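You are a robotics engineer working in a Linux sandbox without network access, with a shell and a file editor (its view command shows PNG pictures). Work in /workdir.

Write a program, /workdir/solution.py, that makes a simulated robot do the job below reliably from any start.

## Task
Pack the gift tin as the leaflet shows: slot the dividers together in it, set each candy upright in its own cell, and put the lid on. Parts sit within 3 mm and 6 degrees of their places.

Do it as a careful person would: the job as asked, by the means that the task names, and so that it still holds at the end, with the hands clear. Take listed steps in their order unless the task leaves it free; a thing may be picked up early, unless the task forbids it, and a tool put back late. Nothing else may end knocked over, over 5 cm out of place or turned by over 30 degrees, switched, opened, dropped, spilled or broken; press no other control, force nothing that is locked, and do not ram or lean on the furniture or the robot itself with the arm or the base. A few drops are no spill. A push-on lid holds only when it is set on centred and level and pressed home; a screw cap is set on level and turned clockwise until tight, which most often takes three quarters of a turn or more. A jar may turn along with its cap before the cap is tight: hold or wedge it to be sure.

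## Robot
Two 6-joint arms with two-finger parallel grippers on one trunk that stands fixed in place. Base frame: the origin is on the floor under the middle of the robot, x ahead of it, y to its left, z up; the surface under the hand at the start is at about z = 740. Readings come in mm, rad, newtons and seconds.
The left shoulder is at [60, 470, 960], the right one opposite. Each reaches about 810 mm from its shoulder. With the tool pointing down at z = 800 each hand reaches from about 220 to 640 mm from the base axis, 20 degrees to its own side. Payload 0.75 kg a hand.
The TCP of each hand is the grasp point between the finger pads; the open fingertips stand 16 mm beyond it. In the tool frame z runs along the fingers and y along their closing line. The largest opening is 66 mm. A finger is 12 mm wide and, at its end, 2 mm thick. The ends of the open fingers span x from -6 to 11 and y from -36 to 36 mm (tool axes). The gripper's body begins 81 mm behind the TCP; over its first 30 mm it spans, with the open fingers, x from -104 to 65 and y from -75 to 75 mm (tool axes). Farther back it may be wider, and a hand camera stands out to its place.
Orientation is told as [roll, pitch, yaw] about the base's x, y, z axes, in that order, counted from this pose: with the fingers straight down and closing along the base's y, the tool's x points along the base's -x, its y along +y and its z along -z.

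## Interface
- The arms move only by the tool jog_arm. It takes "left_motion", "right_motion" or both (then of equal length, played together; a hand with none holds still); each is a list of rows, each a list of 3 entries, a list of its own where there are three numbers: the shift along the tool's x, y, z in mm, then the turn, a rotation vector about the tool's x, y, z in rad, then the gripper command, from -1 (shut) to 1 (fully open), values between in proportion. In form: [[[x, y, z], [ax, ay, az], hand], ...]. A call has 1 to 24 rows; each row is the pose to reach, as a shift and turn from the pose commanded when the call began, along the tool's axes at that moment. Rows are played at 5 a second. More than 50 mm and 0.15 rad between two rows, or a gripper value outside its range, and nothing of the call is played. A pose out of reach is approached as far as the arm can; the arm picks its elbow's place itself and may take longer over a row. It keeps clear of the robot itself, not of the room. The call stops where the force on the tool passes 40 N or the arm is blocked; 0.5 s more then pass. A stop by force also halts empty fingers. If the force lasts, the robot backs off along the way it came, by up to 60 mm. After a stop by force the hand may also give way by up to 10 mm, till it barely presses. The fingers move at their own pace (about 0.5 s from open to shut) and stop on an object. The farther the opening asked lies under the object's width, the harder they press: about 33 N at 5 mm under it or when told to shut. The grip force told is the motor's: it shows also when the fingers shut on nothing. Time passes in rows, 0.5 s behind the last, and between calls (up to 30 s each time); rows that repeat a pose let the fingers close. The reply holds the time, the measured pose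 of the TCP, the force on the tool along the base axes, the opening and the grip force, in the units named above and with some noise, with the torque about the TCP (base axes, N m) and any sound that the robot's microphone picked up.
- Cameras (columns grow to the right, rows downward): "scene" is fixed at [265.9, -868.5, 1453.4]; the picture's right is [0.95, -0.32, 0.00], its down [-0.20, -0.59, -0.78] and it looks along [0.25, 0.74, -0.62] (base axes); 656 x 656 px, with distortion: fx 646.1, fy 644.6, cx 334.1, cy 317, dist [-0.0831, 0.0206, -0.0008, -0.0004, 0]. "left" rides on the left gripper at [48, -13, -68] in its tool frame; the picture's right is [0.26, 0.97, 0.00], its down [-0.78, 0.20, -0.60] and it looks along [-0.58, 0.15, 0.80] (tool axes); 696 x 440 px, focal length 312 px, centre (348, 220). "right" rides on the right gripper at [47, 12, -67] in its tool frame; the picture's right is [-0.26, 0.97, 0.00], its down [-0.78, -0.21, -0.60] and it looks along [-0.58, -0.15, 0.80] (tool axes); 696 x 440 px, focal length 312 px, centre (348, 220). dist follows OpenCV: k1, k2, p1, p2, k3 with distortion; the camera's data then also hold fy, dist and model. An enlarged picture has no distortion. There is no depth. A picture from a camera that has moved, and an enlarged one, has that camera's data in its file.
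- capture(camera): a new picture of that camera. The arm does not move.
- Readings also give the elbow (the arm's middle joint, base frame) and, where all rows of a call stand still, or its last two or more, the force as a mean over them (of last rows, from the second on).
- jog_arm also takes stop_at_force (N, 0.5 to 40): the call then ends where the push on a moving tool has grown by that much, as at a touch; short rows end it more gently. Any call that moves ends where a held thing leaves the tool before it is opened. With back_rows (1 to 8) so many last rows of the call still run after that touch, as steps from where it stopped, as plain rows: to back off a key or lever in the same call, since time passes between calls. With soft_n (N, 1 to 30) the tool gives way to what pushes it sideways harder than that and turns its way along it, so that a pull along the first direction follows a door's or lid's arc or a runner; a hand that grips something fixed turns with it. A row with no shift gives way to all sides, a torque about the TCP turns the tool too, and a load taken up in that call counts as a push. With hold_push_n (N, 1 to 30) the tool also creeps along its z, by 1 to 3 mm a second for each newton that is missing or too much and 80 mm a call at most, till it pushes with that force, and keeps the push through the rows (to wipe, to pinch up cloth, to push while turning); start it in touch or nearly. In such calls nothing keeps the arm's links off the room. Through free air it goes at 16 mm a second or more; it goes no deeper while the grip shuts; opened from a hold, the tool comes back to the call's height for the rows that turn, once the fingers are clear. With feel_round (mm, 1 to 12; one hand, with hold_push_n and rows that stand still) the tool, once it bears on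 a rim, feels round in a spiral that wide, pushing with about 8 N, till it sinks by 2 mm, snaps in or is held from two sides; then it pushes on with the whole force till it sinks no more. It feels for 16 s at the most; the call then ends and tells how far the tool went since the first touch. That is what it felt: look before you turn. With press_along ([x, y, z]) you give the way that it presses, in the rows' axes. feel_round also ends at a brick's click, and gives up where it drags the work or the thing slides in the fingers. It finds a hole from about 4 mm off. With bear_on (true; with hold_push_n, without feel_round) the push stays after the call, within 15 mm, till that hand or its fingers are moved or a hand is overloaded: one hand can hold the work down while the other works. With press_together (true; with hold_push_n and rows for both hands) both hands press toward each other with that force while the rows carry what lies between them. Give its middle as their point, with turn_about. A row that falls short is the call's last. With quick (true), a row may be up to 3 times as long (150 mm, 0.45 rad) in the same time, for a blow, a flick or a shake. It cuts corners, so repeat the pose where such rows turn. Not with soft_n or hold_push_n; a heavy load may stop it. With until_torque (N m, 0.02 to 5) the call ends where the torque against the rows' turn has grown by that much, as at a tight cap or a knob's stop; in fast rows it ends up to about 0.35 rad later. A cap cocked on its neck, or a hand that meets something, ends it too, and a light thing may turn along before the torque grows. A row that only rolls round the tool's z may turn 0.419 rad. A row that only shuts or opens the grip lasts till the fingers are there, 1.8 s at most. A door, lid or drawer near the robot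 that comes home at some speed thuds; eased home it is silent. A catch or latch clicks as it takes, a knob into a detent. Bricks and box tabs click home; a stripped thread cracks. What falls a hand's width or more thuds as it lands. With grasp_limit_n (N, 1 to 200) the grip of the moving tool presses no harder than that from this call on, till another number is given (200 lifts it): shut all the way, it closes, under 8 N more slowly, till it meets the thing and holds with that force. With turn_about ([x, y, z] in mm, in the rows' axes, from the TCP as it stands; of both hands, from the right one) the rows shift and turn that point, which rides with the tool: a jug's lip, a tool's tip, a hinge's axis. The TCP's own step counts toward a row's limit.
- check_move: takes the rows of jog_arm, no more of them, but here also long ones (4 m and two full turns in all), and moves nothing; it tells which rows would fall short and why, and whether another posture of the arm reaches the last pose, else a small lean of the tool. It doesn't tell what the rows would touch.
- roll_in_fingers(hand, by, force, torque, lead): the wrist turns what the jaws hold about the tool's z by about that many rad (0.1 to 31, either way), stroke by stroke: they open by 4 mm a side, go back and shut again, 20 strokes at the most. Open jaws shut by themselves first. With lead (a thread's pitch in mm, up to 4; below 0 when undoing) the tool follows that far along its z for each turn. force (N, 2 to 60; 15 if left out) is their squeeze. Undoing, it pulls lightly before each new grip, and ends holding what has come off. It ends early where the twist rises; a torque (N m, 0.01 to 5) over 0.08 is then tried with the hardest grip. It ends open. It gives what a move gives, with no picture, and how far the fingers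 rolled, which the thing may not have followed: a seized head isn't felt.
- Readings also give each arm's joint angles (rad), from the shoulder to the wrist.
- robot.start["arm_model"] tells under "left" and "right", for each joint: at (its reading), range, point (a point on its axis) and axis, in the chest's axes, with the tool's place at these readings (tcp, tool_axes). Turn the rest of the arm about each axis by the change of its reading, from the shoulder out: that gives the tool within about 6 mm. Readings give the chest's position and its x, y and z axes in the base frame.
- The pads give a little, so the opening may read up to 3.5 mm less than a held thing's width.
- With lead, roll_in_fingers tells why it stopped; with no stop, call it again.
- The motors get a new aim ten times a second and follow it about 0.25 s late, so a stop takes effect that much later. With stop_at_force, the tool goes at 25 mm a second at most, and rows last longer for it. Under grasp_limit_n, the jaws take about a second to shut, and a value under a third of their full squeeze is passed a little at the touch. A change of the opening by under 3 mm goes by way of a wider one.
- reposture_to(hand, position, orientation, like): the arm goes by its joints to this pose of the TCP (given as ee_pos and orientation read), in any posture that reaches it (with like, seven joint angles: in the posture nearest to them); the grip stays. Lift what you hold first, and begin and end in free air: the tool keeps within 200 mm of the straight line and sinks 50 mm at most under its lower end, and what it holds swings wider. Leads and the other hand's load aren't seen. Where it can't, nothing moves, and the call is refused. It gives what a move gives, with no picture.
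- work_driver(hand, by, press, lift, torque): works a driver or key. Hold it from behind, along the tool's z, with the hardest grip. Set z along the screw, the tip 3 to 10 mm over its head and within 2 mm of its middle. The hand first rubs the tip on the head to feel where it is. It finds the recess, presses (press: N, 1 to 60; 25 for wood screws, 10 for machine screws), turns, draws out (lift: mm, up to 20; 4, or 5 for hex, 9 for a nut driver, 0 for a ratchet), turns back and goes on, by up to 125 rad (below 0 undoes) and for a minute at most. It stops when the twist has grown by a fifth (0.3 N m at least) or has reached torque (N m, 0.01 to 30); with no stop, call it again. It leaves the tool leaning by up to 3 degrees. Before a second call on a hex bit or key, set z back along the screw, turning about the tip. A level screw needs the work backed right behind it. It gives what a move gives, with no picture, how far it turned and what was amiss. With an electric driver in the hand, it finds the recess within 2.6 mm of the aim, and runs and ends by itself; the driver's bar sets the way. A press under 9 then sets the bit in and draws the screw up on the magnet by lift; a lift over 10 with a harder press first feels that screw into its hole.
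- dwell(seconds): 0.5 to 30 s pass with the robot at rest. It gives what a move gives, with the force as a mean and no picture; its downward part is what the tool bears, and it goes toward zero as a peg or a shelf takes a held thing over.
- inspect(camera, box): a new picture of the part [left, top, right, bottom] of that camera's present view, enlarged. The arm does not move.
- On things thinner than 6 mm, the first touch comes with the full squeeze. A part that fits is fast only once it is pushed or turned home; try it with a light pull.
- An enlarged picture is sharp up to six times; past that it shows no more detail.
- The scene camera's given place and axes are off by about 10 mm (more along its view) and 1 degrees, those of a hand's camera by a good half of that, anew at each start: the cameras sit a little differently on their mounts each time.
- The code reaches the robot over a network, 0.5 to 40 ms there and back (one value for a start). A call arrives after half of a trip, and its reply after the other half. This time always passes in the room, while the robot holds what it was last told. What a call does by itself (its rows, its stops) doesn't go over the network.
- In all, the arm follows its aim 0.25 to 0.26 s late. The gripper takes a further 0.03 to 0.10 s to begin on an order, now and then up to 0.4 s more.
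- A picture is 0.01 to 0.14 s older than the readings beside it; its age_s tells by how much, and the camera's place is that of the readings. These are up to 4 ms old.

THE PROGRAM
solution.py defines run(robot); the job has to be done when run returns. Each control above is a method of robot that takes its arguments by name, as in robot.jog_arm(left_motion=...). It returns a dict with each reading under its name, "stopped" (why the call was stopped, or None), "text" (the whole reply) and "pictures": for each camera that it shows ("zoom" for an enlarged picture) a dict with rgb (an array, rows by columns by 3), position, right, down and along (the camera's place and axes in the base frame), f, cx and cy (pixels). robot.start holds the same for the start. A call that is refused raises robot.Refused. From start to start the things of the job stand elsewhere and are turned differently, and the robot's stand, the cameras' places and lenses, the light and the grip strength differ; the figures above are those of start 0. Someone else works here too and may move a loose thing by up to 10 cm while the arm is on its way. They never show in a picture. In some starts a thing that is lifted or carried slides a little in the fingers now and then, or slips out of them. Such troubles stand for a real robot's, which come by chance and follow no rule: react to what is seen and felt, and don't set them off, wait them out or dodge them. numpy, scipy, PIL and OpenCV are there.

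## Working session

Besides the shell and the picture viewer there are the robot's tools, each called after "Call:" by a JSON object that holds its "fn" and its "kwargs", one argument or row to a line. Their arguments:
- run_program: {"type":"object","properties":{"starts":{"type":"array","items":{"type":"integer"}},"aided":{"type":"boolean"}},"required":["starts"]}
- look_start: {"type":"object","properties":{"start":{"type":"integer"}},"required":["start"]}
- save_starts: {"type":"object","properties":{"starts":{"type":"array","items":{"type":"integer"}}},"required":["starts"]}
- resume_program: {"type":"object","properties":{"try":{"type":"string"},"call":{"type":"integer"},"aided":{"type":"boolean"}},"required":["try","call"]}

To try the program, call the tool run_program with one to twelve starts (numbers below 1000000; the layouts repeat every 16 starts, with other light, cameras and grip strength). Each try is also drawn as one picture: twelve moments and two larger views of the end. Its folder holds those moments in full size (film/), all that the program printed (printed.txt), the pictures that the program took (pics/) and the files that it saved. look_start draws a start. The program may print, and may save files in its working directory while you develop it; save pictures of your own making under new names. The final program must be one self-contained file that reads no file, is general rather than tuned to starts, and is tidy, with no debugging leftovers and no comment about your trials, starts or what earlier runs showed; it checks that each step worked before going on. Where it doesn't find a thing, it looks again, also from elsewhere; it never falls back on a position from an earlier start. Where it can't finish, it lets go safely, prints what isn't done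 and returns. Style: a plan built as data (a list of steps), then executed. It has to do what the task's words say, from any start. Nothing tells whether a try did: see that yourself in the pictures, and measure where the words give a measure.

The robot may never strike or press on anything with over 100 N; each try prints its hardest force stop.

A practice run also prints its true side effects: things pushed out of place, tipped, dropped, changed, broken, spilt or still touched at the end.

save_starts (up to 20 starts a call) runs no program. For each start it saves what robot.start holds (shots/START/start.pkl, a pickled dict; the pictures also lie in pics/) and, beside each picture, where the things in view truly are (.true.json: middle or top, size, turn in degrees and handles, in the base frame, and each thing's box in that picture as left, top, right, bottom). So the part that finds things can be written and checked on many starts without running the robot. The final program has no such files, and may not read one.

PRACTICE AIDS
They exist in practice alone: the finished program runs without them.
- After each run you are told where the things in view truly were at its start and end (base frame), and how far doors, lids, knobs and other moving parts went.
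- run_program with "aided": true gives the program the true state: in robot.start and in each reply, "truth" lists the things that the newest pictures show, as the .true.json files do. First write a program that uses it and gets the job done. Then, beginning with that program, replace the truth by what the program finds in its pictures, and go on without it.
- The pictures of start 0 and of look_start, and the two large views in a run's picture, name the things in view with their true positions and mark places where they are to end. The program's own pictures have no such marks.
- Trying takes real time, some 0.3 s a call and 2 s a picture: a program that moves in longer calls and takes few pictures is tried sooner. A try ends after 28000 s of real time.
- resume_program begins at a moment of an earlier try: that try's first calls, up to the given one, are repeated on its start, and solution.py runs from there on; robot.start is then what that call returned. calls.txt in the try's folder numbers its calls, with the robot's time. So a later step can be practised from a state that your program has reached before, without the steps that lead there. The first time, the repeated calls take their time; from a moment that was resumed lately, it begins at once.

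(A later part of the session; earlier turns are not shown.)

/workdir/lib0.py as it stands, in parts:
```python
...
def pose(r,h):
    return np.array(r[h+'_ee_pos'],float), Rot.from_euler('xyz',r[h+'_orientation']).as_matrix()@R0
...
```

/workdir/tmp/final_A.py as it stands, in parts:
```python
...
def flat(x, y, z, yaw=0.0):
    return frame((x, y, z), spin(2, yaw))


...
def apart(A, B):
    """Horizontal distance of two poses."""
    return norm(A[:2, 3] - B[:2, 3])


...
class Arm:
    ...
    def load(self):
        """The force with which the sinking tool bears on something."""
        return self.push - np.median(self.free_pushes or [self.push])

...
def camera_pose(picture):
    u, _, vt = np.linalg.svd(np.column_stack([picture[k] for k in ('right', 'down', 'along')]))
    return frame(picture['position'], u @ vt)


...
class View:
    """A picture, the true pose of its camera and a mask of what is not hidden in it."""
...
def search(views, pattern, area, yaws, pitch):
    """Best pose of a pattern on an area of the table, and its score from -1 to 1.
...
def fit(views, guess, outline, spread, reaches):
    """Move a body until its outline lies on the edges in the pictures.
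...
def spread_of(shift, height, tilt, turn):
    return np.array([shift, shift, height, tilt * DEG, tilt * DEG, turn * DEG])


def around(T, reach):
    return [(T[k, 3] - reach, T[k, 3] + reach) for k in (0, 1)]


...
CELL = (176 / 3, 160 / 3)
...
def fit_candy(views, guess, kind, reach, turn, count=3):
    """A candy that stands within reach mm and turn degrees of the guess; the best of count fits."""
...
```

Call:
{"fn": "run_program", "kwargs": {
  "starts": [2000,2001,2002,2003,2004,2005,2006,2007,2012,2013,2014,2015],
  "aided": false
}}

```text
start 2000: the program ran to its end; ended at 1485 s after 1034 calls; force stops 0; side effects: none; picture: runs/040_start2000/film.png
truly, at the start (base frame, mm): gift tin middle [433.0, -62.0, 761.0], turned -175.0 degrees; short divider middle [373.0, 235.0, 756.0], turned 26.0 degrees; long divider middle [391.0, 199.0, 756.0], turned 26.0 degrees; short divider middle [409.0, 163.0, 756.0], turned 26.0 degrees; long divider middle [427.0, 127.0, 756.0], turned 26.0 degrees; pecan praline middle [280.0, -129.0, 755.0], turned 19.0 degrees; divinity candy middle [620.0, -111.0, 755.0], turned 171.0 degrees; pecan chocolate middle [330.0, -190.0, 755.0], turned 9.0 degrees; pecan praline middle [623.0, -277.0, 755.0], turned 93.0 degrees; foil truffle middle [613.0, -176.0, 755.0], turned 64.0 degrees; pecan praline middle [405.0, -375.0, 759.0], turned -55.0 degrees; pecan chocolate middle [668.0, -411.0, 755.0], turned 76.0 degrees; divinity candy middle [313.0, -318.0, 755.0], turned -92.0 degrees; pecan praline middle [696.0, -480.0, 755.0], turned 6.0 degrees; window lid middle [630.0, 202.0, 759.0], turned -90.0 degrees; candy tray middle [475.0, -370.0, 744.0], turned -90.0 degrees
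truly, at the end (base frame, mm): gift tin middle [339.0, -34.0, 761.0], turned -174.0 degrees; short divider middle [310.0, -37.0, 753.0], turned -84.0 degrees; long divider middle [341.0, -60.0, 753.0], turned -174.0 degrees; short divider middle [367.0, -31.0, 753.0], turned 96.0 degrees; long divider middle [336.0, -7.0, 753.0], turned -174.0 degrees; pecan praline middle [281.0, -39.0, 758.0], turned 5.0 degrees; divinity candy middle [345.0, -87.0, 758.0], turned 7.0 degrees; pecan chocolate middle [392.0, 26.0, 758.0], turned 8.0 degrees; pecan praline middle [397.0, -27.0, 758.0], turned 5.0 degrees; foil truffle middle [338.0, -33.0, 758.0], turned 153.0 degrees; pecan praline middle [276.0, 12.0, 758.0], turned -174.0 degrees; pecan chocolate middle [286.0, -92.0, 758.0], turned 6.0 degrees; divinity candy middle [334.0, 19.0, 758.0], turned -174.0 degrees; pecan praline middle [402.0, -81.0, 758.0], turned 7.0 degrees; window lid middle [339.0, -33.0, 790.0], turned -174.0 degrees; sign post middle [433.0, 552.0, 788.0], turned -90.0 degrees
pack praline -1 1: the praline is not where it was
The tin is packed and closed.

start 2001: the program ran to its end; ended at 1449 s after 1057 calls; force stops 0; side effects: none; picture: runs/040_start2001/film.png
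truly, at the start (base frame, mm): gift tin middle [548.0, -97.0, 761.0], turned 2.0 degrees; short divider middle [389.0, 190.0, 756.0], turned 1.0 degrees; long divider middle [389.0, 150.0, 756.0], turned 1.0 degrees; short divider middle [390.0, 110.0, 756.0], turned 1.0 degrees; long divider middle [390.0, 70.0, 756.0], turned 1.0 degrees; pecan praline middle [410.0, -527.0, 755.0], turned -57.0 degrees; divinity candy middle [651.0, -259.0, 755.0], turned -4.0 degrees; pecan chocolate middle [305.0, -311.0, 755.0], turned 38.0 degrees; pecan praline middle [300.0, -238.0, 755.0], turned 129.0 degrees; foil truffle middle [587.0, -224.0, 755.0], turned 85.0 degrees; pecan praline middle [344.0, -40.0, 755.0], turned 148.0 degrees; pecan chocolate middle [517.0, -324.0, 759.0], turned -121.0 degrees; divinity candy middle [435.0, -317.0, 759.0], turned 166.0 degrees; pecan praline middle [529.0, -447.0, 759.0], turned -48.0 degrees; window lid middle [664.0, 194.0, 759.0], turned 143.0 degrees; divider block middle [390.0, 130.0, 747.0], turned -89.0 degrees
truly, at the end (base frame, mm): gift tin middle [347.0, -47.0, 761.0], turned 2.0 degrees; short divider middle [376.0, -46.0, 753.0], turned 92.0 degrees; long divider middle [345.0, -21.0, 753.0], turned 2.0 degrees; short divider middle [317.0, -48.0, 753.0], turned 93.0 degrees; long divider middle [348.0, -74.0, 753.0], turned 2.0 degrees; pecan praline middle [287.0, 1.0, 758.0], turned -174.0 degrees; divinity candy middle [346.0, 5.0, 758.0], turned 2.0 degrees; pecan chocolate middle [404.0, 7.0, 758.0], turned 3.0 degrees; pecan praline middle [289.0, -51.0, 758.0], turned -178.0 degrees; foil truffle middle [347.0, -48.0, 758.0], turned -128.0 degrees; pecan praline middle [408.0, -101.0, 758.0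], turned -178.0 degrees; pecan chocolate middle [290.0, -104.0, 758.0], turned -178.0 degrees; divinity candy middle [349.0, -101.0, 758.0], turned 2.0 degrees; pecan praline middle [406.0, -48.0, 758.0], turned 0.0 degrees; window lid middle [346.0, -47.0, 790.0], turned -178.0 degrees; sign post middle [433.0, 552.0, 788.0], turned -90.0 degrees
pack praline 1 -1: the praline is not where it was
The tin is packed and closed.

start 2002: the program ran to its end; ended at 1549 s after 1101 calls; force stops 0; side effects: none; picture: runs/040_start2002/film.png
truly, at the start (base frame, mm): gift tin middle [392.0, -86.0, 761.0], turned 18.0 degrees; short divider middle [373.0, 211.0, 756.0], turned 5.0 degrees; long divider middle [377.0, 171.0, 756.0], turned 5.0 degrees; short divider middle [381.0, 131.0, 756.0], turned 5.0 degrees; long divider middle [384.0, 91.0, 756.0], turned 5.0 degrees; pecan praline middle [454.0, -222.0, 755.0], turned 0.0 degrees; divinity candy middle [615.0, -273.0, 755.0], turned -50.0 degrees; pecan chocolate middle [608.0, -72.0, 755.0], turned 155.0 degrees; pecan praline middle [395.0, -377.0, 759.0], turned 92.0 degrees; foil truffle middle [681.0, -291.0, 755.0], turned 152.0 degrees; pecan praline middle [596.0, -434.0, 755.0], turned -165.0 degrees; pecan chocolate middle [602.0, -185.0, 755.0], turned 75.0 degrees; divinity candy middle [666.0, -153.0, 755.0], turned -120.0 degrees; pecan praline middle [420.0, -458.0, 759.0], turned 146.0 degrees; window lid middle [610.0, 182.0, 759.0], turned -89.0 degrees; candy tray middle [385.0, -367.0, 744.0], turned -85.0 degrees
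truly, at the end (base frame, mm): gift tin middle [361.0, -27.0, 761.0], turned 8.0 degrees; short divider middle [332.0, -31.0, 753.0], turned -82.0 degrees; long divider middle [365.0, -53.0, 753.0], turned -172.0 degrees; short divider middle [390.0, -23.0, 753.0], turned 98.0 degrees; long divider middle [357.0, -1.0, 753.0], turned -172.0 degrees; pecan praline middle [301.0, -35.0, 758.0], turned -173.0 degrees; divinity candy middle [354.0, 25.0, 758.0], turned 8.0 degrees; pecan chocolate middle [309.0, -88.0, 758.0], turned -172.0 degrees; pecan praline middle [419.0, -18.0, 758.0], turned -173.0 degrees; foil truffle middle [361.0, -26.0, 758.0], turned -105.0 degrees; pecan praline middle [295.0, 18.0, 758.0], turned 8.0 degrees; pecan chocolate middle [411.0, 33.0, 758.0], turned 10.0 degrees; divinity candy middle [368.0, -79.0, 758.0], turned 7.0 degrees; pecan praline middle [425.0, -72.0, 758.0], turned -171.0 degrees; window lid middle [361.0, -27.0, 790.0], turned -172.0 degrees; sign post middle [433.0, 552.0, 788.0], turned -90.0 degrees
pack chocolate 1 1: the chocolate is not where it was
The tin is packed and closed.

start 2003: the program ran to its end; ended at 1329 s after 928 calls; force stops 0; side effects: none; picture: runs/040_start2003/film.png
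truly, at the start (base frame, mm): gift tin middle [532.0, 3.0, 761.0], turned 137.0 degrees; short divider middle [390.0, 320.0, 756.0], turned -14.0 degrees; long divider middle [380.0, 281.0, 756.0], turned -14.0 degrees; short divider middle [371.0, 242.0, 756.0], turned -14.0 degrees; long divider middle [361.0, 204.0, 756.0], turned -14.0 degrees; pecan praline middle [352.0, 70.0, 755.0], turned -96.0 degrees; divinity candy middle [646.0, -228.0, 755.0], turned 29.0 degrees; pecan chocolate middle [374.0, -225.0, 759.0], turned -55.0 degrees; pecan praline middle [296.0, -206.0, 755.0], turned 108.0 degrees; foil truffle middle [454.0, -322.0, 759.0], turned 141.0 degrees; pecan praline middle [566.0, -244.0, 759.0], turned 84.0 degrees; pecan chocolate middle [296.0, 21.0, 755.0], turned -3.0 degrees; divinity candy middle [327.0, -93.0, 755.0], turned 164.0 degrees; pecan praline middle [665.0, -342.0, 755.0], turned -45.0 degrees; window lid middle [675.0, 286.0, 759.0], turned 121.0 degrees; divider block middle [376.0, 262.0, 747.0], turned -104.0 degrees
truly, at the end (base frame, mm): gift tin middle [361.0, 3.0, 761.0], turned 108.0 degrees; short divider middle [370.0, -25.0, 753.0], turned -162.0 degrees; long divider middle [386.0, 11.0, 753.0], turned -72.0 degrees; short divider middle [352.0, 31.0, 753.0], turned -162.0 degrees; long divider middle [336.0, -5.0, 753.0], turned -72.0 degrees; pecan praline middle [330.0, -70.0, 758.0], turned 107.0 degrees; divinity candy middle [411.0, 20.0, 758.0], turned 109.0 degrees; pecan chocolate middle [430.0, -36.0, 758.0], turned -70.0 degrees; pecan praline middle [343.0, 58.0, 758.0], turned 108.0 degrees; foil truffle middle [362.0, 4.0, 758.0], turned 8.0 degrees; pecan praline middle [380.0, -54.0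, 758.0], turned 108.0 degrees; pecan chocolate middle [291.0, 42.0, 758.0], turned -71.0 degrees; divinity candy middle [310.0, -14.0, 758.0], turned 109.0 degrees; pecan praline middle [394.0, 76.0, 758.0], turned -73.0 degrees; window lid middle [361.0, 3.0, 790.0], turned 108.0 degrees; blue flavor card middle [431.0, 588.0, 766.0], turned -90.0 degrees
The tin is packed and closed.

start 2004: the program ran to its end; ended at 1302 s after 925 calls; force stops 0; side effects: none; picture: runs/040_start2004/film.png
truly, at the start (base frame, mm): gift tin middle [554.0, 30.0, 761.0], turned -177.0 degrees; short divider middle [386.0, 363.0, 756.0], turned 14.0 degrees; long divider middle [396.0, 324.0, 756.0], turned 14.0 degrees; short divider middle [406.0, 285.0, 756.0], turned 14.0 degrees; long divider middle [416.0, 247.0, 756.0], turned 14.0 degrees; pecan praline middle [268.0, 36.0, 755.0], turned -114.0 degrees; divinity candy middle [385.0, -156.0, 759.0], turned 168.0 degrees; pecan chocolate middle [518.0, -383.0, 755.0], turned 81.0 degrees; pecan praline middle [357.0, -304.0, 759.0], turned -11.0 degrees; foil truffle middle [606.0, -116.0, 755.0], turned 112.0 degrees; pecan praline middle [364.0, -30.0, 755.0], turned 149.0 degrees; pecan chocolate middle [524.0, -319.0, 759.0], turned -134.0 degrees; divinity candy middle [481.0, -259.0, 759.0], turned -11.0 degrees; pecan praline middle [370.0, 44.0, 755.0], turned -80.0 degrees; window lid middle [641.0, 313.0, 759.0], turned 172.0 degrees; divider block middle [401.0, 305.0, 747.0], turned -76.0 degrees
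truly, at the end (base frame, mm): gift tin middle [357.0, 0.0, 761.0], turned -176.0 degrees; short divider middle [328.0, -2.0, 753.0], turned -86.0 degrees; long divider middle [359.0, -26.0, 753.0], turned -176.0 degrees; short divider middle [386.0, 3.0, 753.0], turned 94.0 degrees; long divider middle [355.0, 27.0, 753.0], turned 4.0 degrees; pecan praline middle [415.0, 4.0, 758.0], turned -179.0 degrees; divinity candy middle [354.0, 54.0, 758.0], turned 4.0 degrees; pecan chocolate middle [303.0, -57.0, 758.0], turned 7.0 degrees; pecan praline middle [419.0, -49.0, 758.0], turned 7.0 degrees; foil truffle middle [356.0, 1.0, 758.0], turned -152.0 degrees; pecan praline middle [299.0, -5.0, 758.0], turned -178.0 degrees; pecan chocolate middle [412.0, 58.0, 758.0], turned 5.0 degrees; divinity candy middle [362.0, -52.0, 758.0], turned 3.0 degrees; pecan praline middle [294.0, 50.0, 758.0], turned -175.0 degrees; window lid middle [356.0, 0.0, 790.0], turned -176.0 degrees; blue flavor card middle [381.0, 638.0, 766.0], turned -90.0 degrees
The tin is packed and closed.

start 2005: the program ran to its end; ended at 1368 s after 932 calls; force stops 0; side effects: none; picture: runs/040_start2005/film.png
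truly, at the start (base frame, mm): gift tin middle [494.0, 68.0, 761.0], turned -93.0 degrees; short divider middle [395.0, 380.0, 756.0], turned -6.0 degrees; long divider middle [391.0, 340.0, 756.0], turned -6.0 degrees; short divider middle [387.0, 300.0, 756.0], turned -6.0 degrees; long divider middle [383.0, 261.0, 756.0], turned -6.0 degrees; pecan praline middle [555.0, -110.0, 759.0], turned -41.0 degrees; divinity candy middle [621.0, 66.0, 755.0], turned -156.0 degrees; pecan chocolate middle [346.0, 123.0, 755.0], turned -93.0 degrees; pecan praline middle [371.0, 181.0, 755.0], turned -3.0 degrees; foil truffle middle [389.0, -173.0, 755.0], turned -92.0 degrees; pecan praline middle [376.0, -88.0, 755.0], turned 98.0 degrees; pecan chocolate middle [314.0, -121.0, 755.0], turned 41.0 degrees; divinity candy middle [561.0, -202.0, 759.0], turned -167.0 degrees; pecan praline middle [287.0, -3.0, 755.0], turned -138.0 degrees; window lid middle [633.0, 359.0, 759.0], turned -79.0 degrees; divider block middle [389.0, 320.0, 747.0], turned -96.0 degrees
truly, at the end (base frame, mm): gift tin middle [342.0, 6.0, 761.0], turned -93.0 degrees; short divider middle [340.0, -23.0, 753.0], turned 176.0 degrees; long divider middle [368.0, 5.0, 753.0], turned 87.0 degrees; short divider middle [344.0, 36.0, 753.0], turned 177.0 degrees; long divider middle [316.0, 8.0, 753.0], turned 87.0 degrees; pecan praline middle [398.0, 62.0, 758.0], turned -94.0 degrees; divinity candy middle [395.0, 2.0, 758.0], turned 87.0 degrees; pecan chocolate middle [292.0, 67.0, 758.0], turned -93.0 degrees; pecan praline middle [285.0, -48.0, 758.0], turned 87.0 degrees; foil truffle middle [341.0, 5.0, 758.0], turned -67.0 degrees; pecan praline middle [339.0, -52.0, 758.0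], turned -94.0 degrees; pecan chocolate middle [391.0, -54.0, 758.0], turned -92.0 degrees; divinity candy middle [288.0, 10.0, 758.0], turned -93.0 degrees; pecan praline middle [345.0, 66.0, 758.0], turned 86.0 degrees; window lid middle [341.0, 6.0, 790.0], turned -93.0 degrees; blue flavor card middle [431.0, 688.0, 766.0], turned -90.0 degrees
The tin is packed and closed.

start 2006: the program ran to its end; ended at 1571 s after 1146 calls; force stops 0; side effects: none; picture: runs/040_start2006/film.png
truly, at the start (base frame, mm): gift tin middle [568.0, -16.0, 761.0], turned 3.0 degrees; short divider middle [358.0, 262.0, 756.0], turned 5.0 degrees; long divider middle [362.0, 222.0, 756.0], turned 5.0 degrees; short divider middle [366.0, 182.0, 756.0], turned 5.0 degrees; long divider middle [369.0, 142.0, 756.0], turned 5.0 degrees; pecan praline middle [569.0, -278.0, 759.0], turned 140.0 degrees; divinity candy middle [648.0, -179.0, 755.0], turned -144.0 degrees; pecan chocolate middle [399.0, -356.0, 759.0], turned -26.0 degrees; pecan praline middle [387.0, 51.0, 755.0], turned -113.0 degrees; foil truffle middle [640.0, -409.0, 755.0], turned 129.0 degrees; pecan praline middle [288.0, -200.0, 755.0], turned 109.0 degrees; pecan chocolate middle [340.0, -87.0, 755.0], turned 158.0 degrees; divinity candy middle [307.0, -373.0, 755.0], turned -144.0 degrees; pecan praline middle [567.0, -363.0, 759.0], turned 179.0 degrees; window lid middle [657.0, 317.0, 759.0], turned 35.0 degrees; candy tray middle [475.0, -270.0, 744.0], turned -90.0 degrees
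truly, at the end (base frame, mm): gift tin middle [353.0, -3.0, 761.0], turned 2.0 degrees; short divider middle [323.0, -4.0, 753.0], turned -88.0 degrees; long divider middle [353.0, -29.0, 753.0], turned -178.0 degrees; short divider middle [382.0, -2.0, 753.0], turned 92.0 degrees; long divider middle [351.0, 24.0, 753.0], turned 2.0 degrees; pecan praline middle [411.0, 0.0, 758.0], turned -175.0 degrees; divinity candy middle [354.0, -56.0, 758.0], turned 2.0 degrees; pecan chocolate middle [409.0, 54.0, 758.0], turned -173.0 degrees; pecan praline middle [291.0, 48.0, 758.0], turned 179.0 degrees; foil truffle middle [352.0, -2.0, 758.0], turned -106.0 degrees; pecan praline middle [414.0, -54.0, 758.0], turned -180.0 degrees; pecan chocolate middle [297.0, -57.0, 758.0], turned -177.0 degrees; divinity candy middle [351.0, 51.0, 758.0], turned -177.0 degrees; pecan praline middle [296.0, -5.0, 758.0], turned -177.0 degrees; window lid middle [352.0, -2.0, 790.0], turned 2.0 degrees; blue flavor card middle [431.0, 588.0, 766.0], turned -90.0 degrees
The tin is packed and closed.

start 2007: the program ran to its end; ended at 1683 s after 1204 calls; force stops 0; side effects: none; picture: runs/040_start2007/film.png
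truly, at the start (base frame, mm): gift tin middle [561.0, 142.0, 761.0], turned -180.0 degrees; short divider middle [424.0, 405.0, 756.0], turned -20.0 degrees; long divider middle [410.0, 367.0, 756.0], turned -20.0 degrees; short divider middle [397.0, 329.0, 756.0], turned -20.0 degrees; long divider middle [383.0, 292.0, 756.0], turned -20.0 degrees; pecan praline middle [434.0, -324.0, 755.0], turned -172.0 degrees; divinity candy middle [654.0, -320.0, 755.0], turned 134.0 degrees; pecan chocolate middle [386.0, 111.0, 755.0], turned -65.0 degrees; pecan praline middle [535.0, -158.0, 759.0], turned -110.0 degrees; foil truffle middle [316.0, 69.0, 755.0], turned -164.0 degrees; pecan praline middle [314.0, -74.0, 755.0], turned 98.0 degrees; pecan chocolate middle [598.0, 1.0, 755.0], turned 25.0 degrees; divinity candy middle [572.0, -89.0, 759.0], turned 3.0 degrees; pecan praline middle [685.0, -229.0, 755.0], turned -56.0 degrees; window lid middle [734.0, 407.0, 759.0], turned -4.0 degrees; divider block middle [404.0, 348.0, 747.0], turned -110.0 degrees
truly, at the end (base frame, mm): gift tin middle [351.0, 51.0, 761.0], turned 179.0 degrees; short divider middle [321.0, 52.0, 753.0], turned -91.0 degrees; long divider middle [350.0, 24.0, 753.0], turned -1.0 degrees; short divider middle [380.0, 50.0, 753.0], turned 89.0 degrees; long divider middle [351.0, 77.0, 753.0], turned -1.0 degrees; pecan praline middle [292.0, 104.0, 758.0], turned -1.0 degrees; divinity candy middle [351.0, 105.0, 758.0], turned -178.0 degrees; pecan chocolate middle [410.0, 103.0, 758.0], turned -179.0 degrees; pecan praline middle [409.0, 49.0, 758.0], turned -177.0 degrees; foil truffle middle [351.0, 52.0, 758.0], turned 104.0 degrees; pecan praline middle [292.0,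 51.0, 758.0], turned 179.0 degrees; pecan chocolate middle [292.0, -1.0, 758.0], turned -2.0 degrees; divinity candy middle [350.0, -3.0, 758.0], turned 177.0 degrees; pecan praline middle [408.0, -5.0, 758.0], turned 1.0 degrees; window lid middle [351.0, 51.0, 790.0], turned -1.0 degrees; divider block middle [403.0, 347.0, 747.0], turned -110.0 degrees
The tin is packed and closed.

start 2012: the program ran to its end; ended at 1359 s after 971 calls; force stops 0; side effects: none; picture: runs/040_start2012/film.png
truly, at the start (base frame, mm): gift tin middle [547.0, 132.0, 761.0], turned -86.0 degrees; short divider middle [418.0, 416.0, 756.0], turned -11.0 degrees; long divider middle [410.0, 377.0, 756.0], turned -11.0 degrees; short divider middle [403.0, 337.0, 756.0], turned -11.0 degrees; long divider middle [395.0, 298.0, 756.0], turned -11.0 degrees; pecan praline middle [297.0, -177.0, 755.0], turned 169.0 degrees; divinity candy middle [321.0, -98.0, 755.0], turned 2.0 degrees; pecan chocolate middle [352.0, 66.0, 755.0], turned 50.0 degrees; pecan praline middle [551.0, -8.0, 755.0], turned 16.0 degrees; foil truffle middle [658.0, -251.0, 755.0], turned -148.0 degrees; pecan praline middle [314.0, -31.0, 755.0], turned -95.0 degrees; pecan chocolate middle [416.0, 81.0, 755.0], turned 165.0 degrees; divinity candy middle [316.0, -308.0, 755.0], turned 141.0 degrees; pecan praline middle [442.0, -142.0, 759.0], turned -130.0 degrees; window lid middle [689.0, 352.0, 759.0], turned 91.0 degrees; candy tray middle [475.0, -170.0, 744.0], turned -90.0 degrees
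truly, at the end (base frame, mm): gift tin middle [346.0, 47.0, 761.0], turned -85.0 degrees; short divider middle [349.0, 17.0, 753.0], turned -175.0 degrees; long divider middle [373.0, 48.0, 753.0], turned 96.0 degrees; short divider middle [343.0, 75.0, 753.0], turned -176.0 degrees; long divider middle [320.0, 44.0, 753.0], turned 95.0 degrees; pecan praline middle [340.0, 104.0, 758.0], turned 95.0 degrees; divinity candy middle [293.0, 41.0, 758.0], turned -84.0 degrees; pecan chocolate middle [287.0, 99.0, 758.0], turned -86.0 degrees; pecan praline middle [394.0, 109.0, 758.0], turned 94.0 degrees; foil truffle middle [345.0, 45.0, 758.0], turned -115.0 degrees; pecan praline middle [351.0, -12.0, 758.0], turned -85.0 degrees; pecan chocolate middle [405.0, -6.0, 758.0], turned -83.0 degrees; divinity candy middle [400.0, 52.0, 758.0], turned -84.0 degrees; pecan praline middle [300.0, -17.0, 758.0], turned 94.0 degrees; window lid middle [345.0, 47.0, 790.0], turned 95.0 degrees; divider block middle [406.0, 357.0, 747.0], turned -101.0 degrees
The tin is packed and closed.

start 2013: the program ran to its end; ended at 1378 s after 970 calls; force stops 0; side effects: none; picture: runs/040_start2013/film.png
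truly, at the start (base frame, mm): gift tin middle [415.0, 40.0, 761.0], turned -136.0 degrees; short divider middle [390.0, 330.0, 756.0], turned -2.0 degrees; long divider middle [389.0, 290.0, 756.0], turned -2.0 degrees; short divider middle [387.0, 250.0, 756.0], turned -2.0 degrees; long divider middle [386.0, 210.0, 756.0], turned -2.0 degrees; pecan praline middle [292.0, -255.0, 755.0], turned -29.0 degrees; divinity candy middle [657.0, -193.0, 755.0], turned 66.0 degrees; pecan chocolate middle [621.0, -78.0, 755.0], turned 102.0 degrees; pecan praline middle [479.0, -422.0, 755.0], turned 32.0 degrees; foil truffle middle [655.0, -295.0, 755.0], turned 57.0 degrees; pecan chocolate middle [541.0, -197.0, 759.0], turned 71.0 degrees; divinity candy middle [386.0, -428.0, 755.0], turned 48.0 degrees; pecan praline middle [660.0, -359.0, 755.0], turned -72.0 degrees; window lid middle [655.0, 314.0, 759.0], turned 60.0 degrees; divider block middle [388.0, 270.0, 747.0], turned -92.0 degrees; candy tray middle [477.0, -260.0, 744.0], turned -91.0 degrees
truly, at the end (base frame, mm): gift tin middle [354.0, 2.0, 761.0], turned -106.0 degrees; short divider middle [345.0, -26.0, 753.0], turned -16.0 degrees; long divider middle [379.0, -6.0, 753.0], turned 74.0 degrees; short divider middle [362.0, 30.0, 753.0], turned 164.0 degrees; long divider middle [328.0, 9.0, 753.0], turned 74.0 degrees; pecan praline middle [336.0, -53.0, 758.0], turned 75.0 degrees; divinity candy middle [404.0, -14.0, 758.0], turned 74.0 degrees; pecan chocolate middle [389.0, -68.0, 758.0], turned -104.0 degrees; pecan praline middle [286.0, -39.0, 758.0], turned -107.0 degrees; foil truffle middle [354.0, 2.0, 758.0], turned -171.0 degrees; pecan praline middle [371.0, 58.0,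 758.0], turned 73.0 degrees; pecan chocolate middle [318.0, 72.0, 758.0], turned -106.0 degrees; divinity candy middle [302.0, 17.0, 758.0], turned -106.0 degrees; pecan praline middle [421.0, 43.0, 758.0], turned -106.0 degrees; window lid middle [353.0, 2.0, 790.0], turned 74.0 degrees; blue flavor card middle [431.0, 588.0, 766.0], turned -90.0 degrees
pack chocolate -1 -1: the right arm stopped: out of reach
The tin is packed and closed.

start 2014: the program ran to its end; ended at 1334 s after 950 calls; force stops 0; side effects: none; picture: runs/040_start2014/film.png
truly, at the start (base frame, mm): gift tin middle [615.0, 142.0, 761.0], turned -89.0 degrees; short divider middle [356.0, 304.0, 756.0], turned 18.0 degrees; long divider middle [368.0, 266.0, 756.0], turned 18.0 degrees; short divider middle [381.0, 228.0, 756.0], turned 18.0 degrees; long divider middle [394.0, 190.0, 756.0], turned 18.0 degrees; pecan praline middle [328.0, -205.0, 755.0], turned -4.0 degrees; divinity candy middle [412.0, 53.0, 755.0], turned 82.0 degrees; pecan chocolate middle [679.0, -317.0, 755.0], turned -37.0 degrees; pecan praline middle [496.0, -301.0, 759.0], turned 13.0 degrees; foil truffle middle [383.0, -30.0, 755.0], turned -30.0 degrees; pecan praline middle [546.0, -374.0, 755.0], turned 117.0 degrees; pecan chocolate middle [615.0, -9.0, 755.0], turned 72.0 degrees; divinity candy middle [489.0, -174.0, 759.0], turned -1.0 degrees; pecan praline middle [286.0, -70.0, 755.0], turned 84.0 degrees; window lid middle [601.0, 393.0, 759.0], turned 88.0 degrees; divider block middle [375.0, 247.0, 747.0], turned -72.0 degrees
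truly, at the end (base frame, mm): gift tin middle [354.0, -2.0, 761.0], turned -88.0 degrees; short divider middle [355.0, -31.0, 753.0], turned -178.0 degrees; long divider middle [380.0, -1.0, 753.0], turned 92.0 degrees; short divider middle [353.0, 28.0, 753.0], turned -178.0 degrees; long divider middle [327.0, -3.0, 753.0], turned 92.0 degrees; pecan praline middle [405.0, 58.0, 758.0], turned -88.0 degrees; divinity candy middle [407.0, -1.0, 758.0], turned -88.0 degrees; pecan chocolate middle [299.0, 55.0, 758.0], turned 92.0 degrees; pecan praline middle [355.0, -60.0, 758.0], turned -88.0 degrees; foil truffle middle [352.0, -2.0, 758.0], turned 149.0 degrees; pecan praline middle [303.0, -62.0, 758.0], turned 92.0 degrees; pecan chocolate middle [409.0, -59.0, 758.0], turned -88.0 degrees; divinity candy middle [301.0, -4.0, 758.0], turned -88.0 degrees; pecan praline middle [351.0, 56.0, 758.0], turned -88.0 degrees; window lid middle [353.0, -1.0, 790.0], turned 92.0 degrees; blue flavor card middle [431.0, 638.0, 766.0], turned -90.0 degrees
The tin is packed and closed.

start 2015: the program ran to its end; ended at 1399 s after 950 calls; force stops 0; side effects: none; picture: runs/040_start2015/film.png
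truly, at the start (base frame, mm): gift tin middle [487.0, 121.0, 761.0], turned 0.0 degrees; short divider middle [374.0, 432.0, 756.0], turned -9.0 degrees; long divider middle [367.0, 393.0, 756.0], turned -9.0 degrees; short divider middle [361.0, 353.0, 756.0], turned -9.0 degrees; long divider middle [354.0, 314.0, 756.0], turned -9.0 degrees; pecan praline middle [295.0, -174.0, 755.0], turned -59.0 degrees; divinity candy middle [622.0, -196.0, 755.0], turned 90.0 degrees; pecan chocolate middle [522.0, -105.0, 759.0], turned 136.0 degrees; pecan praline middle [610.0, -325.0, 755.0], turned 44.0 degrees; foil truffle middle [287.0, -13.0, 755.0], turned 42.0 degrees; pecan praline middle [372.0, -322.0, 755.0], turned -162.0 degrees; pecan chocolate middle [305.0, 109.0, 755.0], turned -177.0 degrees; divinity candy middle [637.0, 119.0, 755.0], turned 69.0 degrees; pecan praline middle [627.0, 49.0, 755.0], turned -21.0 degrees; window lid middle [647.0, 397.0, 759.0], turned -9.0 degrees; candy tray middle [475.0, -170.0, 744.0], turned -90.0 degrees
truly, at the end (base frame, mm): gift tin middle [348.0, 46.0, 761.0], turned -1.0 degrees; short divider middle [318.0, 46.0, 753.0], turned 88.0 degrees; long divider middle [347.0, 19.0, 753.0], turned -1.0 degrees; short divider middle [376.0, 45.0, 753.0], turned 89.0 degrees; long divider middle [348.0, 72.0, 753.0], turned -1.0 degrees; pecan praline middle [288.0, 47.0, 758.0], turned 179.0 degrees; divinity candy middle [348.0, 100.0, 758.0], turned 179.0 degrees; pecan chocolate middle [407.0, 97.0, 758.0], turned 180.0 degrees; pecan praline middle [290.0, 101.0, 758.0], turned 179.0 degrees; foil truffle middle [347.0, 45.0, 758.0], turned -49.0 degrees; pecan praline middle [406.0, 45.0, 758.0],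 turned -1.0 degrees; pecan chocolate middle [289.0, -7.0, 758.0], turned 179.0 degrees; divinity candy middle [347.0, -8.0, 758.0], turned 0.0 degrees; pecan praline middle [405.0, -7.0, 758.0], turned -2.0 degrees; window lid middle [348.0, 46.0, 790.0], turned 179.0 degrees; divider block middle [364.0, 374.0, 747.0], turned -99.0 degrees
The tin is packed and closed.
```

```bash
cd /workdir; ls runs/040_start2001; cat runs/040_start2001/printed.txt | cut -c1-200; grep -l 'truly' -r runs/040_start2001 | head
cat > tmp/ends.py <<'EOF'
# order: tin, short, long, short, long, P, D, C, P, T, P, C, D, P, lid  (x y yaw), copied from the run's report
import numpy as np,sys
ORDER='tin S L S L P D C P T P C D P lid'.split()
CELLS={'P':{(-1,1),(-1,0),(1,0),(1,-1)},'C':{(1,1),(-1,-1)},'D':{(0,1),(0,-1)},'T':{(0,0)}}
for line in open(sys.argv[1]):
    s,*v=line.split(); v=np.array(v,float).reshape(-1,3); assert len(v)==15,s
    ref=v[:5]; c=np.mean([v[0,:2],v[14,:2],(v[1,:2]+v[3,:2])/2,(v[2,:2]+v[4,:2])/2],0)
    yaw=v[0,2]+np.mean(((v[[0,1,2,3,4,14],2]-v[0,2]+45)%90-45))
    res=[]
    for cc,yy in((v[0,:2],v[0,2]),(c,yaw)):
        a=np.radians(yy); R=np.array([[np.cos(a),np.sin(a)],[-np.sin(a),np.cos(a)]]); E=[]; Y=[]; got={k:set() for k in CELLS}
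        for k,p in zip(ORDER[1:],v[1:]):
            q=R@(p[:2]-cc); pitch=np.array([176/3,160/3])/(2 if k in 'SL' else 1); n=np.round(q/pitch); E.append((np.linalg.norm(q-n*pitch),k,tuple(n.astype(int).tolist())))
            if k in CELLS: got[k].add(tuple(n.astype(int).tolist()))
            if k!='T': Y.append(abs((p[2]-yy-90*(k=='S')+90)%180-90))
        res.append('%.1f mm (%s %s) %.1f deg'%(*max(E),max(Y)))
    print(s,'cells ok' if got==CELLS else 'CELLS WRONG','| vs tin:',res[0],'| vs mean of tin, lid, dividers:',res[1])
EOF
cat > tmp/e040.txt <<'EOF'
2000 339 -34 -174 310 -37 -84 341 -60 -174 367 -31 96 336 -7 -174 281 -39 5 345 -87 7 392 26 8 397 -27 5 338 -33 153 276 12 -174 286 -92 6 334 19 -174 402 -81 7 339 -33 -174
2001 347 -47 2 376 -46 92 345 -21 2 317 -48 93 348 -74 2 287 1 -174 346 5 2 404 7 3 289 -51 -178 347 -48 -128 408 -101 -178 290 -104 -178 349 -101 2 406 -48 0 346 -47 -178
2002 361 -27 8 332 -31 -82 365 -53 -172 390 -23 98 357 -1 -172 301 -35 -173 354 25 8 309 -88 -172 419 -18 -173 361 -26 -105 295 18 8 411 33 10 368 -79 7 425 -72 -171 361 -27 -172
2003 361 3 108 370 -25 -162 386 11 -72 352 31 -162 336 -5 -72 330 -70 107 411 20 109 430 -36 -70 343 58 108 362 4 8 380 -54 108 291 42 -71 310 -14 109 394 76 -73 361 3 108
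2004 357 0 -176 328 -2 -86 359 -26 -176 386 3 94 355 27 4 415 4 -179 354 54 4 303 -57 7 419 -49 7 356 1 -152 299 -5 -178 412 58 5 362 -52 3 294 50 -175 356 0 -176
2005 342 6 -93 340 -23 176 368 5 87 344 36 177 316 8 87 398 62 -94 395 2 87 292 67 -93 285 -48 87 341 5 -67 339 -52 -94 391 -54 -92 288 10 -93 345 66 86 341 6 -93
2006 353 -3 2 323 -4 -88 353 -29 -178 382 -2 92 351 24 2 411 0 -175 354 -56 2 409 54 -173 291 48 179 352 -2 -106 414 -54 -180 297 -57 -177 351 51 -177 296 -5 -177 352 -2 2
2007 351 51 179 321 52 -91 350 24 -1 380 50 89 351 77 -1 292 104 -1 351 105 -178 410 103 -179 409 49 -177 351 52 104 292 51 179 292 -1 -2 350 -3 177 408 -5 1 351 51 -1
2012 346 47 -85 349 17 -175 373 48 96 343 75 -176 320 44 95 340 104 95 293 41 -84 287 99 -86 394 109 94 345 45 -115 351 -12 -85 405 -6 -83 400 52 -84 300 -17 94 345 47 95
2013 354 2 -106 345 -26 -16 379 -6 74 362 30 164 328 9 74 336 -53 75 404 -14 74 389 -68 -104 286 -39 -107 354 2 -171 371 58 73 318 72 -106 302 17 -106 421 43 -106 353 2 74
2014 354 -2 -88 355 -31 -178 380 -1 92 353 28 -178 327 -3 92 405 58 -88 407 -1 -88 299 55 92 355 -60 -88 352 -2 149 303 -62 92 409 -59 -88 301 -4 -88 351 56 -88 353 -1 92
2015 348 46 -1 318 46 88 347 19 -1 376 45 89 348 72 -1 288 47 179 348 100 179 407 97 180 290 101 179 347 45 -49 406 45 -1 289 -7 179 347 -8 0 405 -7 -2 348 46 179
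EOF
python tmp/ends.py tmp/e040.txt
```

```text
calls.txt
film
film.png
pics
printed.txt
solution.py
pack praline 1 -1: the praline is not where it was
The tin is packed and closed.
runs/040_start2001/solution.py
2000 cells ok | vs tin: 1.4 mm (T (0, 0)) 2.0 deg | vs mean of tin, lid, dividers: 1.7 mm (P (1, -1)) 2.0 deg
2001 cells ok | vs tin: 3.3 mm (P (-1, 1)) 4.0 deg | vs mean of tin, lid, dividers: 3.2 mm (P (1, 0)) 3.8 deg
2002 cells ok | vs tin: 1.9 mm (P (-1, 0)) 2.0 deg | vs mean of tin, lid, dividers: 1.9 mm (P (-1, 0)) 2.0 deg
2003 cells ok | vs tin: 1.8 mm (P (-1, 1)) 2.0 deg | vs mean of tin, lid, dividers: 1.8 mm (P (-1, 1)) 2.0 deg
2004 cells ok | vs tin: 1.8 mm (D (0, 1)) 3.0 deg | vs mean of tin, lid, dividers: 1.8 mm (D (0, 1)) 3.0 deg
2005 cells ok | vs tin: 1.9 mm (P (1, -1)) 1.0 deg | vs mean of tin, lid, dividers: 1.5 mm (C (1, 1)) 1.2 deg
2006 cells ok | vs tin: 1.8 mm (C (1, 1)) 5.0 deg | vs mean of tin, lid, dividers: 2.3 mm (P (-1, 0)) 5.0 deg
2007 cells ok | vs tin: 1.9 mm (P (1, -1)) 4.0 deg | vs mean of tin, lid, dividers: 1.6 mm (P (-1, 1)) 4.0 deg
2012 cells ok | vs tin: 2.2 mm (T (0, 0)) 2.0 deg | vs mean of tin, lid, dividers: 2.2 mm (P (1, -1)) 2.0 deg
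2013 cells ok | vs tin: 2.3 mm (P (1, 0)) 2.0 deg | vs mean of tin, lid, dividers: 2.0 mm (P (1, 0)) 2.0 deg
2014 cells ok | vs tin: 2.0 mm (T (0, 0)) 0.0 deg | vs mean of tin, lid, dividers: 1.7 mm (T (0, 0)) 0.0 deg
2015 cells ok | vs tin: 1.5 mm (P (1, -1)) 1.0 deg | vs mean of tin, lid, dividers: 1.8 mm (P (1, -1)) 1.2 deg
```

View /workdir/runs/040_start2001/film.png

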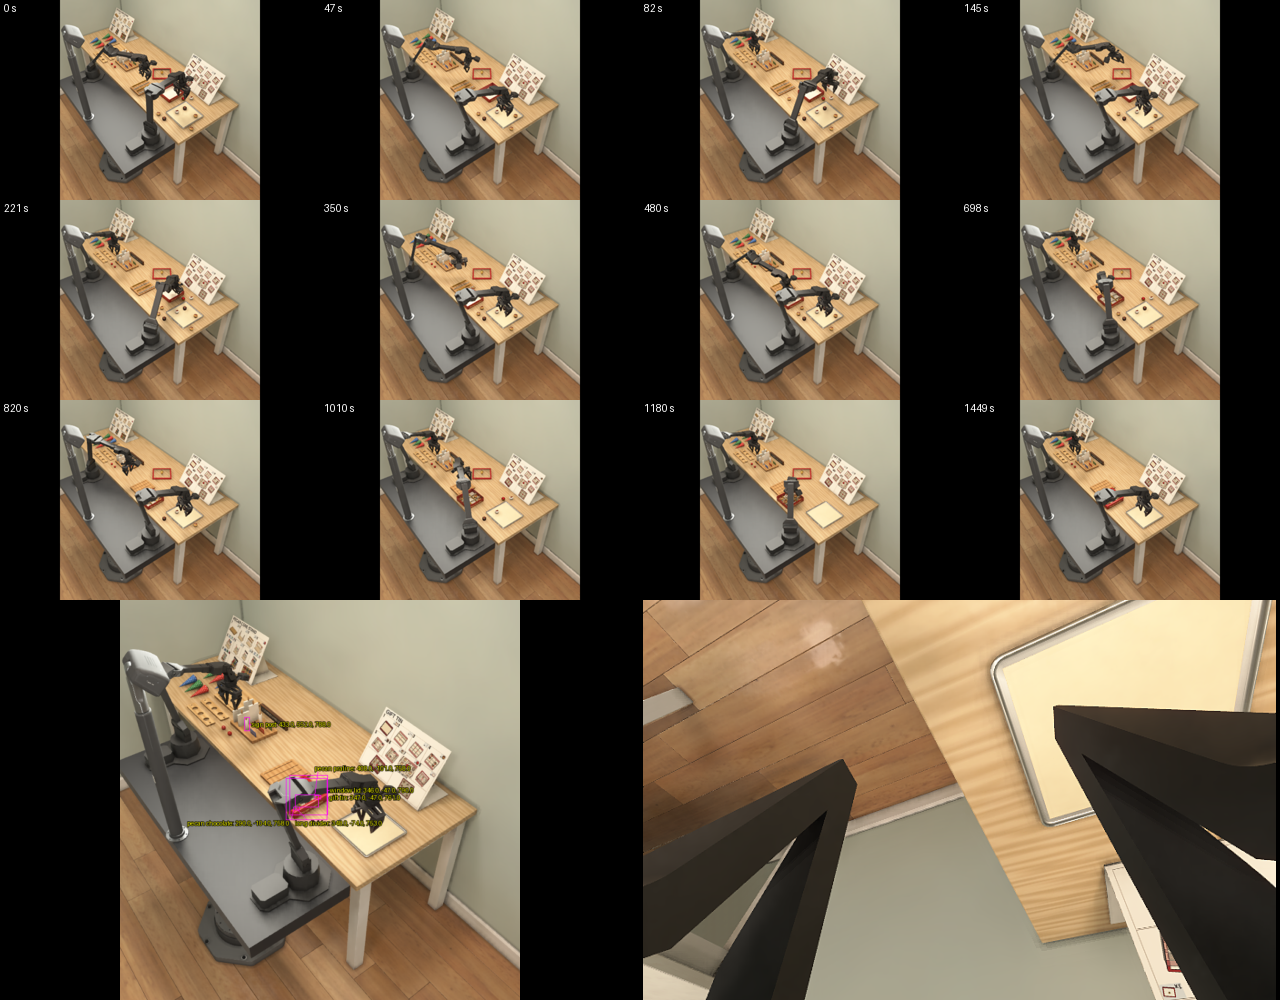

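```bash
cd /workdir && cat > tmp/ts.py <<'EOF'
import sys,glob,json; sys.path.insert(0,'/workdir')
import importlib.util, numpy as np
from PIL import Image
sp=importlib.util.spec_from_file_location('A','/workdir/tmp/final_A.py'); S=importlib.util.module_from_spec(sp); sys.modules['A']=S; sp.loader.exec_module(S)
np.set_printoptions(precision=1,suppress=True,linewidth=190); inv=np.linalg.inv
run,x,y,yaw=sys.argv[1],*map(float,sys.argv[2:5]); first=int(sys.argv[5]) if len(sys.argv)>5 else 0
cells=[(s[1],s[2],s[3]) for s in S.CANDY_STEPS]
for f in sorted(glob.glob(f'/workdir/runs/{run}/pics/*zoom.png')):
    if int(f.split('/')[-1][:3])<first: continue
    pic=json.load(open(f[:-3]+'json')); pic['rgb']=np.array(Image.open(f).convert('RGB')); v=S.View(pic,S.camera_pose(pic),None)
    g=S.flat(x,y,740,yaw*S.DEG)
    if S.apart(v.pose,g)>170 or v.pose[2,3]<950 or v.f>1000: continue
    r=S.search([v],S.TIN_PATTERN,S.around(g,50),np.arange(yaw-10,yaw+11,2)*S.DEG,3)[0]
    t=S.fit([v],r,S.tin_outline,S.spread_of(15,15,4,4),(24,16,10,6,4,2,1.5))
    if t.share<.6 or t.matched<200: continue
    out=[]
    for k,i,j in cells:
        p=t.pose@S.flat(i*S.CELL[0],j*S.CELL[1],3); c=S.fit_candy([v],p,k,4.5,15); e=(inv(p)@c.pose)[:2,3]
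        out.append('%4.1f,%4.1f'%tuple(e) if c.matched>42 else '    -    ')
    print(f.split('/')[-1][:3],t.matched,' | '.join(out),flush=True)
EOF
timeout 500 python tmp/ts.py 040_start2001 347 -47 2 60; ls runs/040_start2001/pics | tail -2; tail -42 runs/040_start2001/calls.txt | cut -c1-60 | awk 'NR%2' | head -30 | tr '\n' ';'
```

```text
104 382  0.6,-1.0 |  0.6,-0.0 |  0.5,-1.6 |  0.8,-1.4 |  0.7, 1.1 |  0.4, 0.2 |  0.9, 0.3 | -0.1, 1.0 |  0.0,-0.0
199 398     -     |     -     |     -     |     -     |     -     |     -     |     -     |     -     |     -    
219 321     -     |     -     |     -     |     -     |     -     |     -     |     -     |     -     |     -    
228 324     -     |     -     |     -     |     -     |     -     |     -     |     -     |     -     |     -    
295 427     -     |     -     |     -     |     -     |     -     |     -     |     -     |     -     |     -    
355 334     -     |     -     |     -     |     -     |     -     |     -     |     -     |     -     |     -    
369 209     -     |     -     |     -     |     -     |     -     |     -     |     -     |     -     |     -    
408 367     -     |     -     |     -     |     -     |     -     |     -     |     -     |     -     |     -    
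423 248     -     |     -     |     -     |     -     |     -     |     -     |     -     |     -     |     -    
468 367     -     |     -     |     -     |     -     |     -     |     -     |     -     |     -     |     -    
512 353     -     |     -     |     -     | -0.8,-0.6 |     -     |     -     |     -     |     -     |     -    
595 355     -     |  1.1,-0.1 | -0.4,-0.9 |  0.0,-0.8 |     -     |     -     |     -     |     -     |     -    
761 362  0.8,-0.5 |  2.3,-0.3 |  0.8,-1.3 |  1.0,-1.2 |     -     |  0.6, 0.2 |     -     |     -     |     -    
797 362  0.4,-0.9 |  2.0,-0.6 |  0.3,-1.6 |  0.6,-1.4 |  0.0, 0.6 |  0.4,-0.0 |     -     |     -     |     -    
999_zoom.json
999_zoom.png
1016 1397.9 s jog_arm;1018 1398.6 s capture;1020 1402.4 s jog_arm;1022 1404.6 s jog_arm;1024 1406.4 s jog_arm;1026 1408.2 s jog_arm;1028 1410.1 s jog_arm;1030 1411.9 s jog_arm;1032 1413.7 s jog_arm;1034 1415.5 s jog_arm;1036 1417.4 s jog_arm;1038 1419.2 s jog_arm;1040 1421.8 s jog_arm;1042 1423.7 s jog_arm;1044 1425.5 s jog_arm;1046 1429.0 s jog_arm;1048 1430.9 s jog_arm;1050 1432.7 s jog_arm;1052 1437.6 s jog_arm;1054 1443.8 s jog_arm;1056 1447.9 s jog_arm;
```

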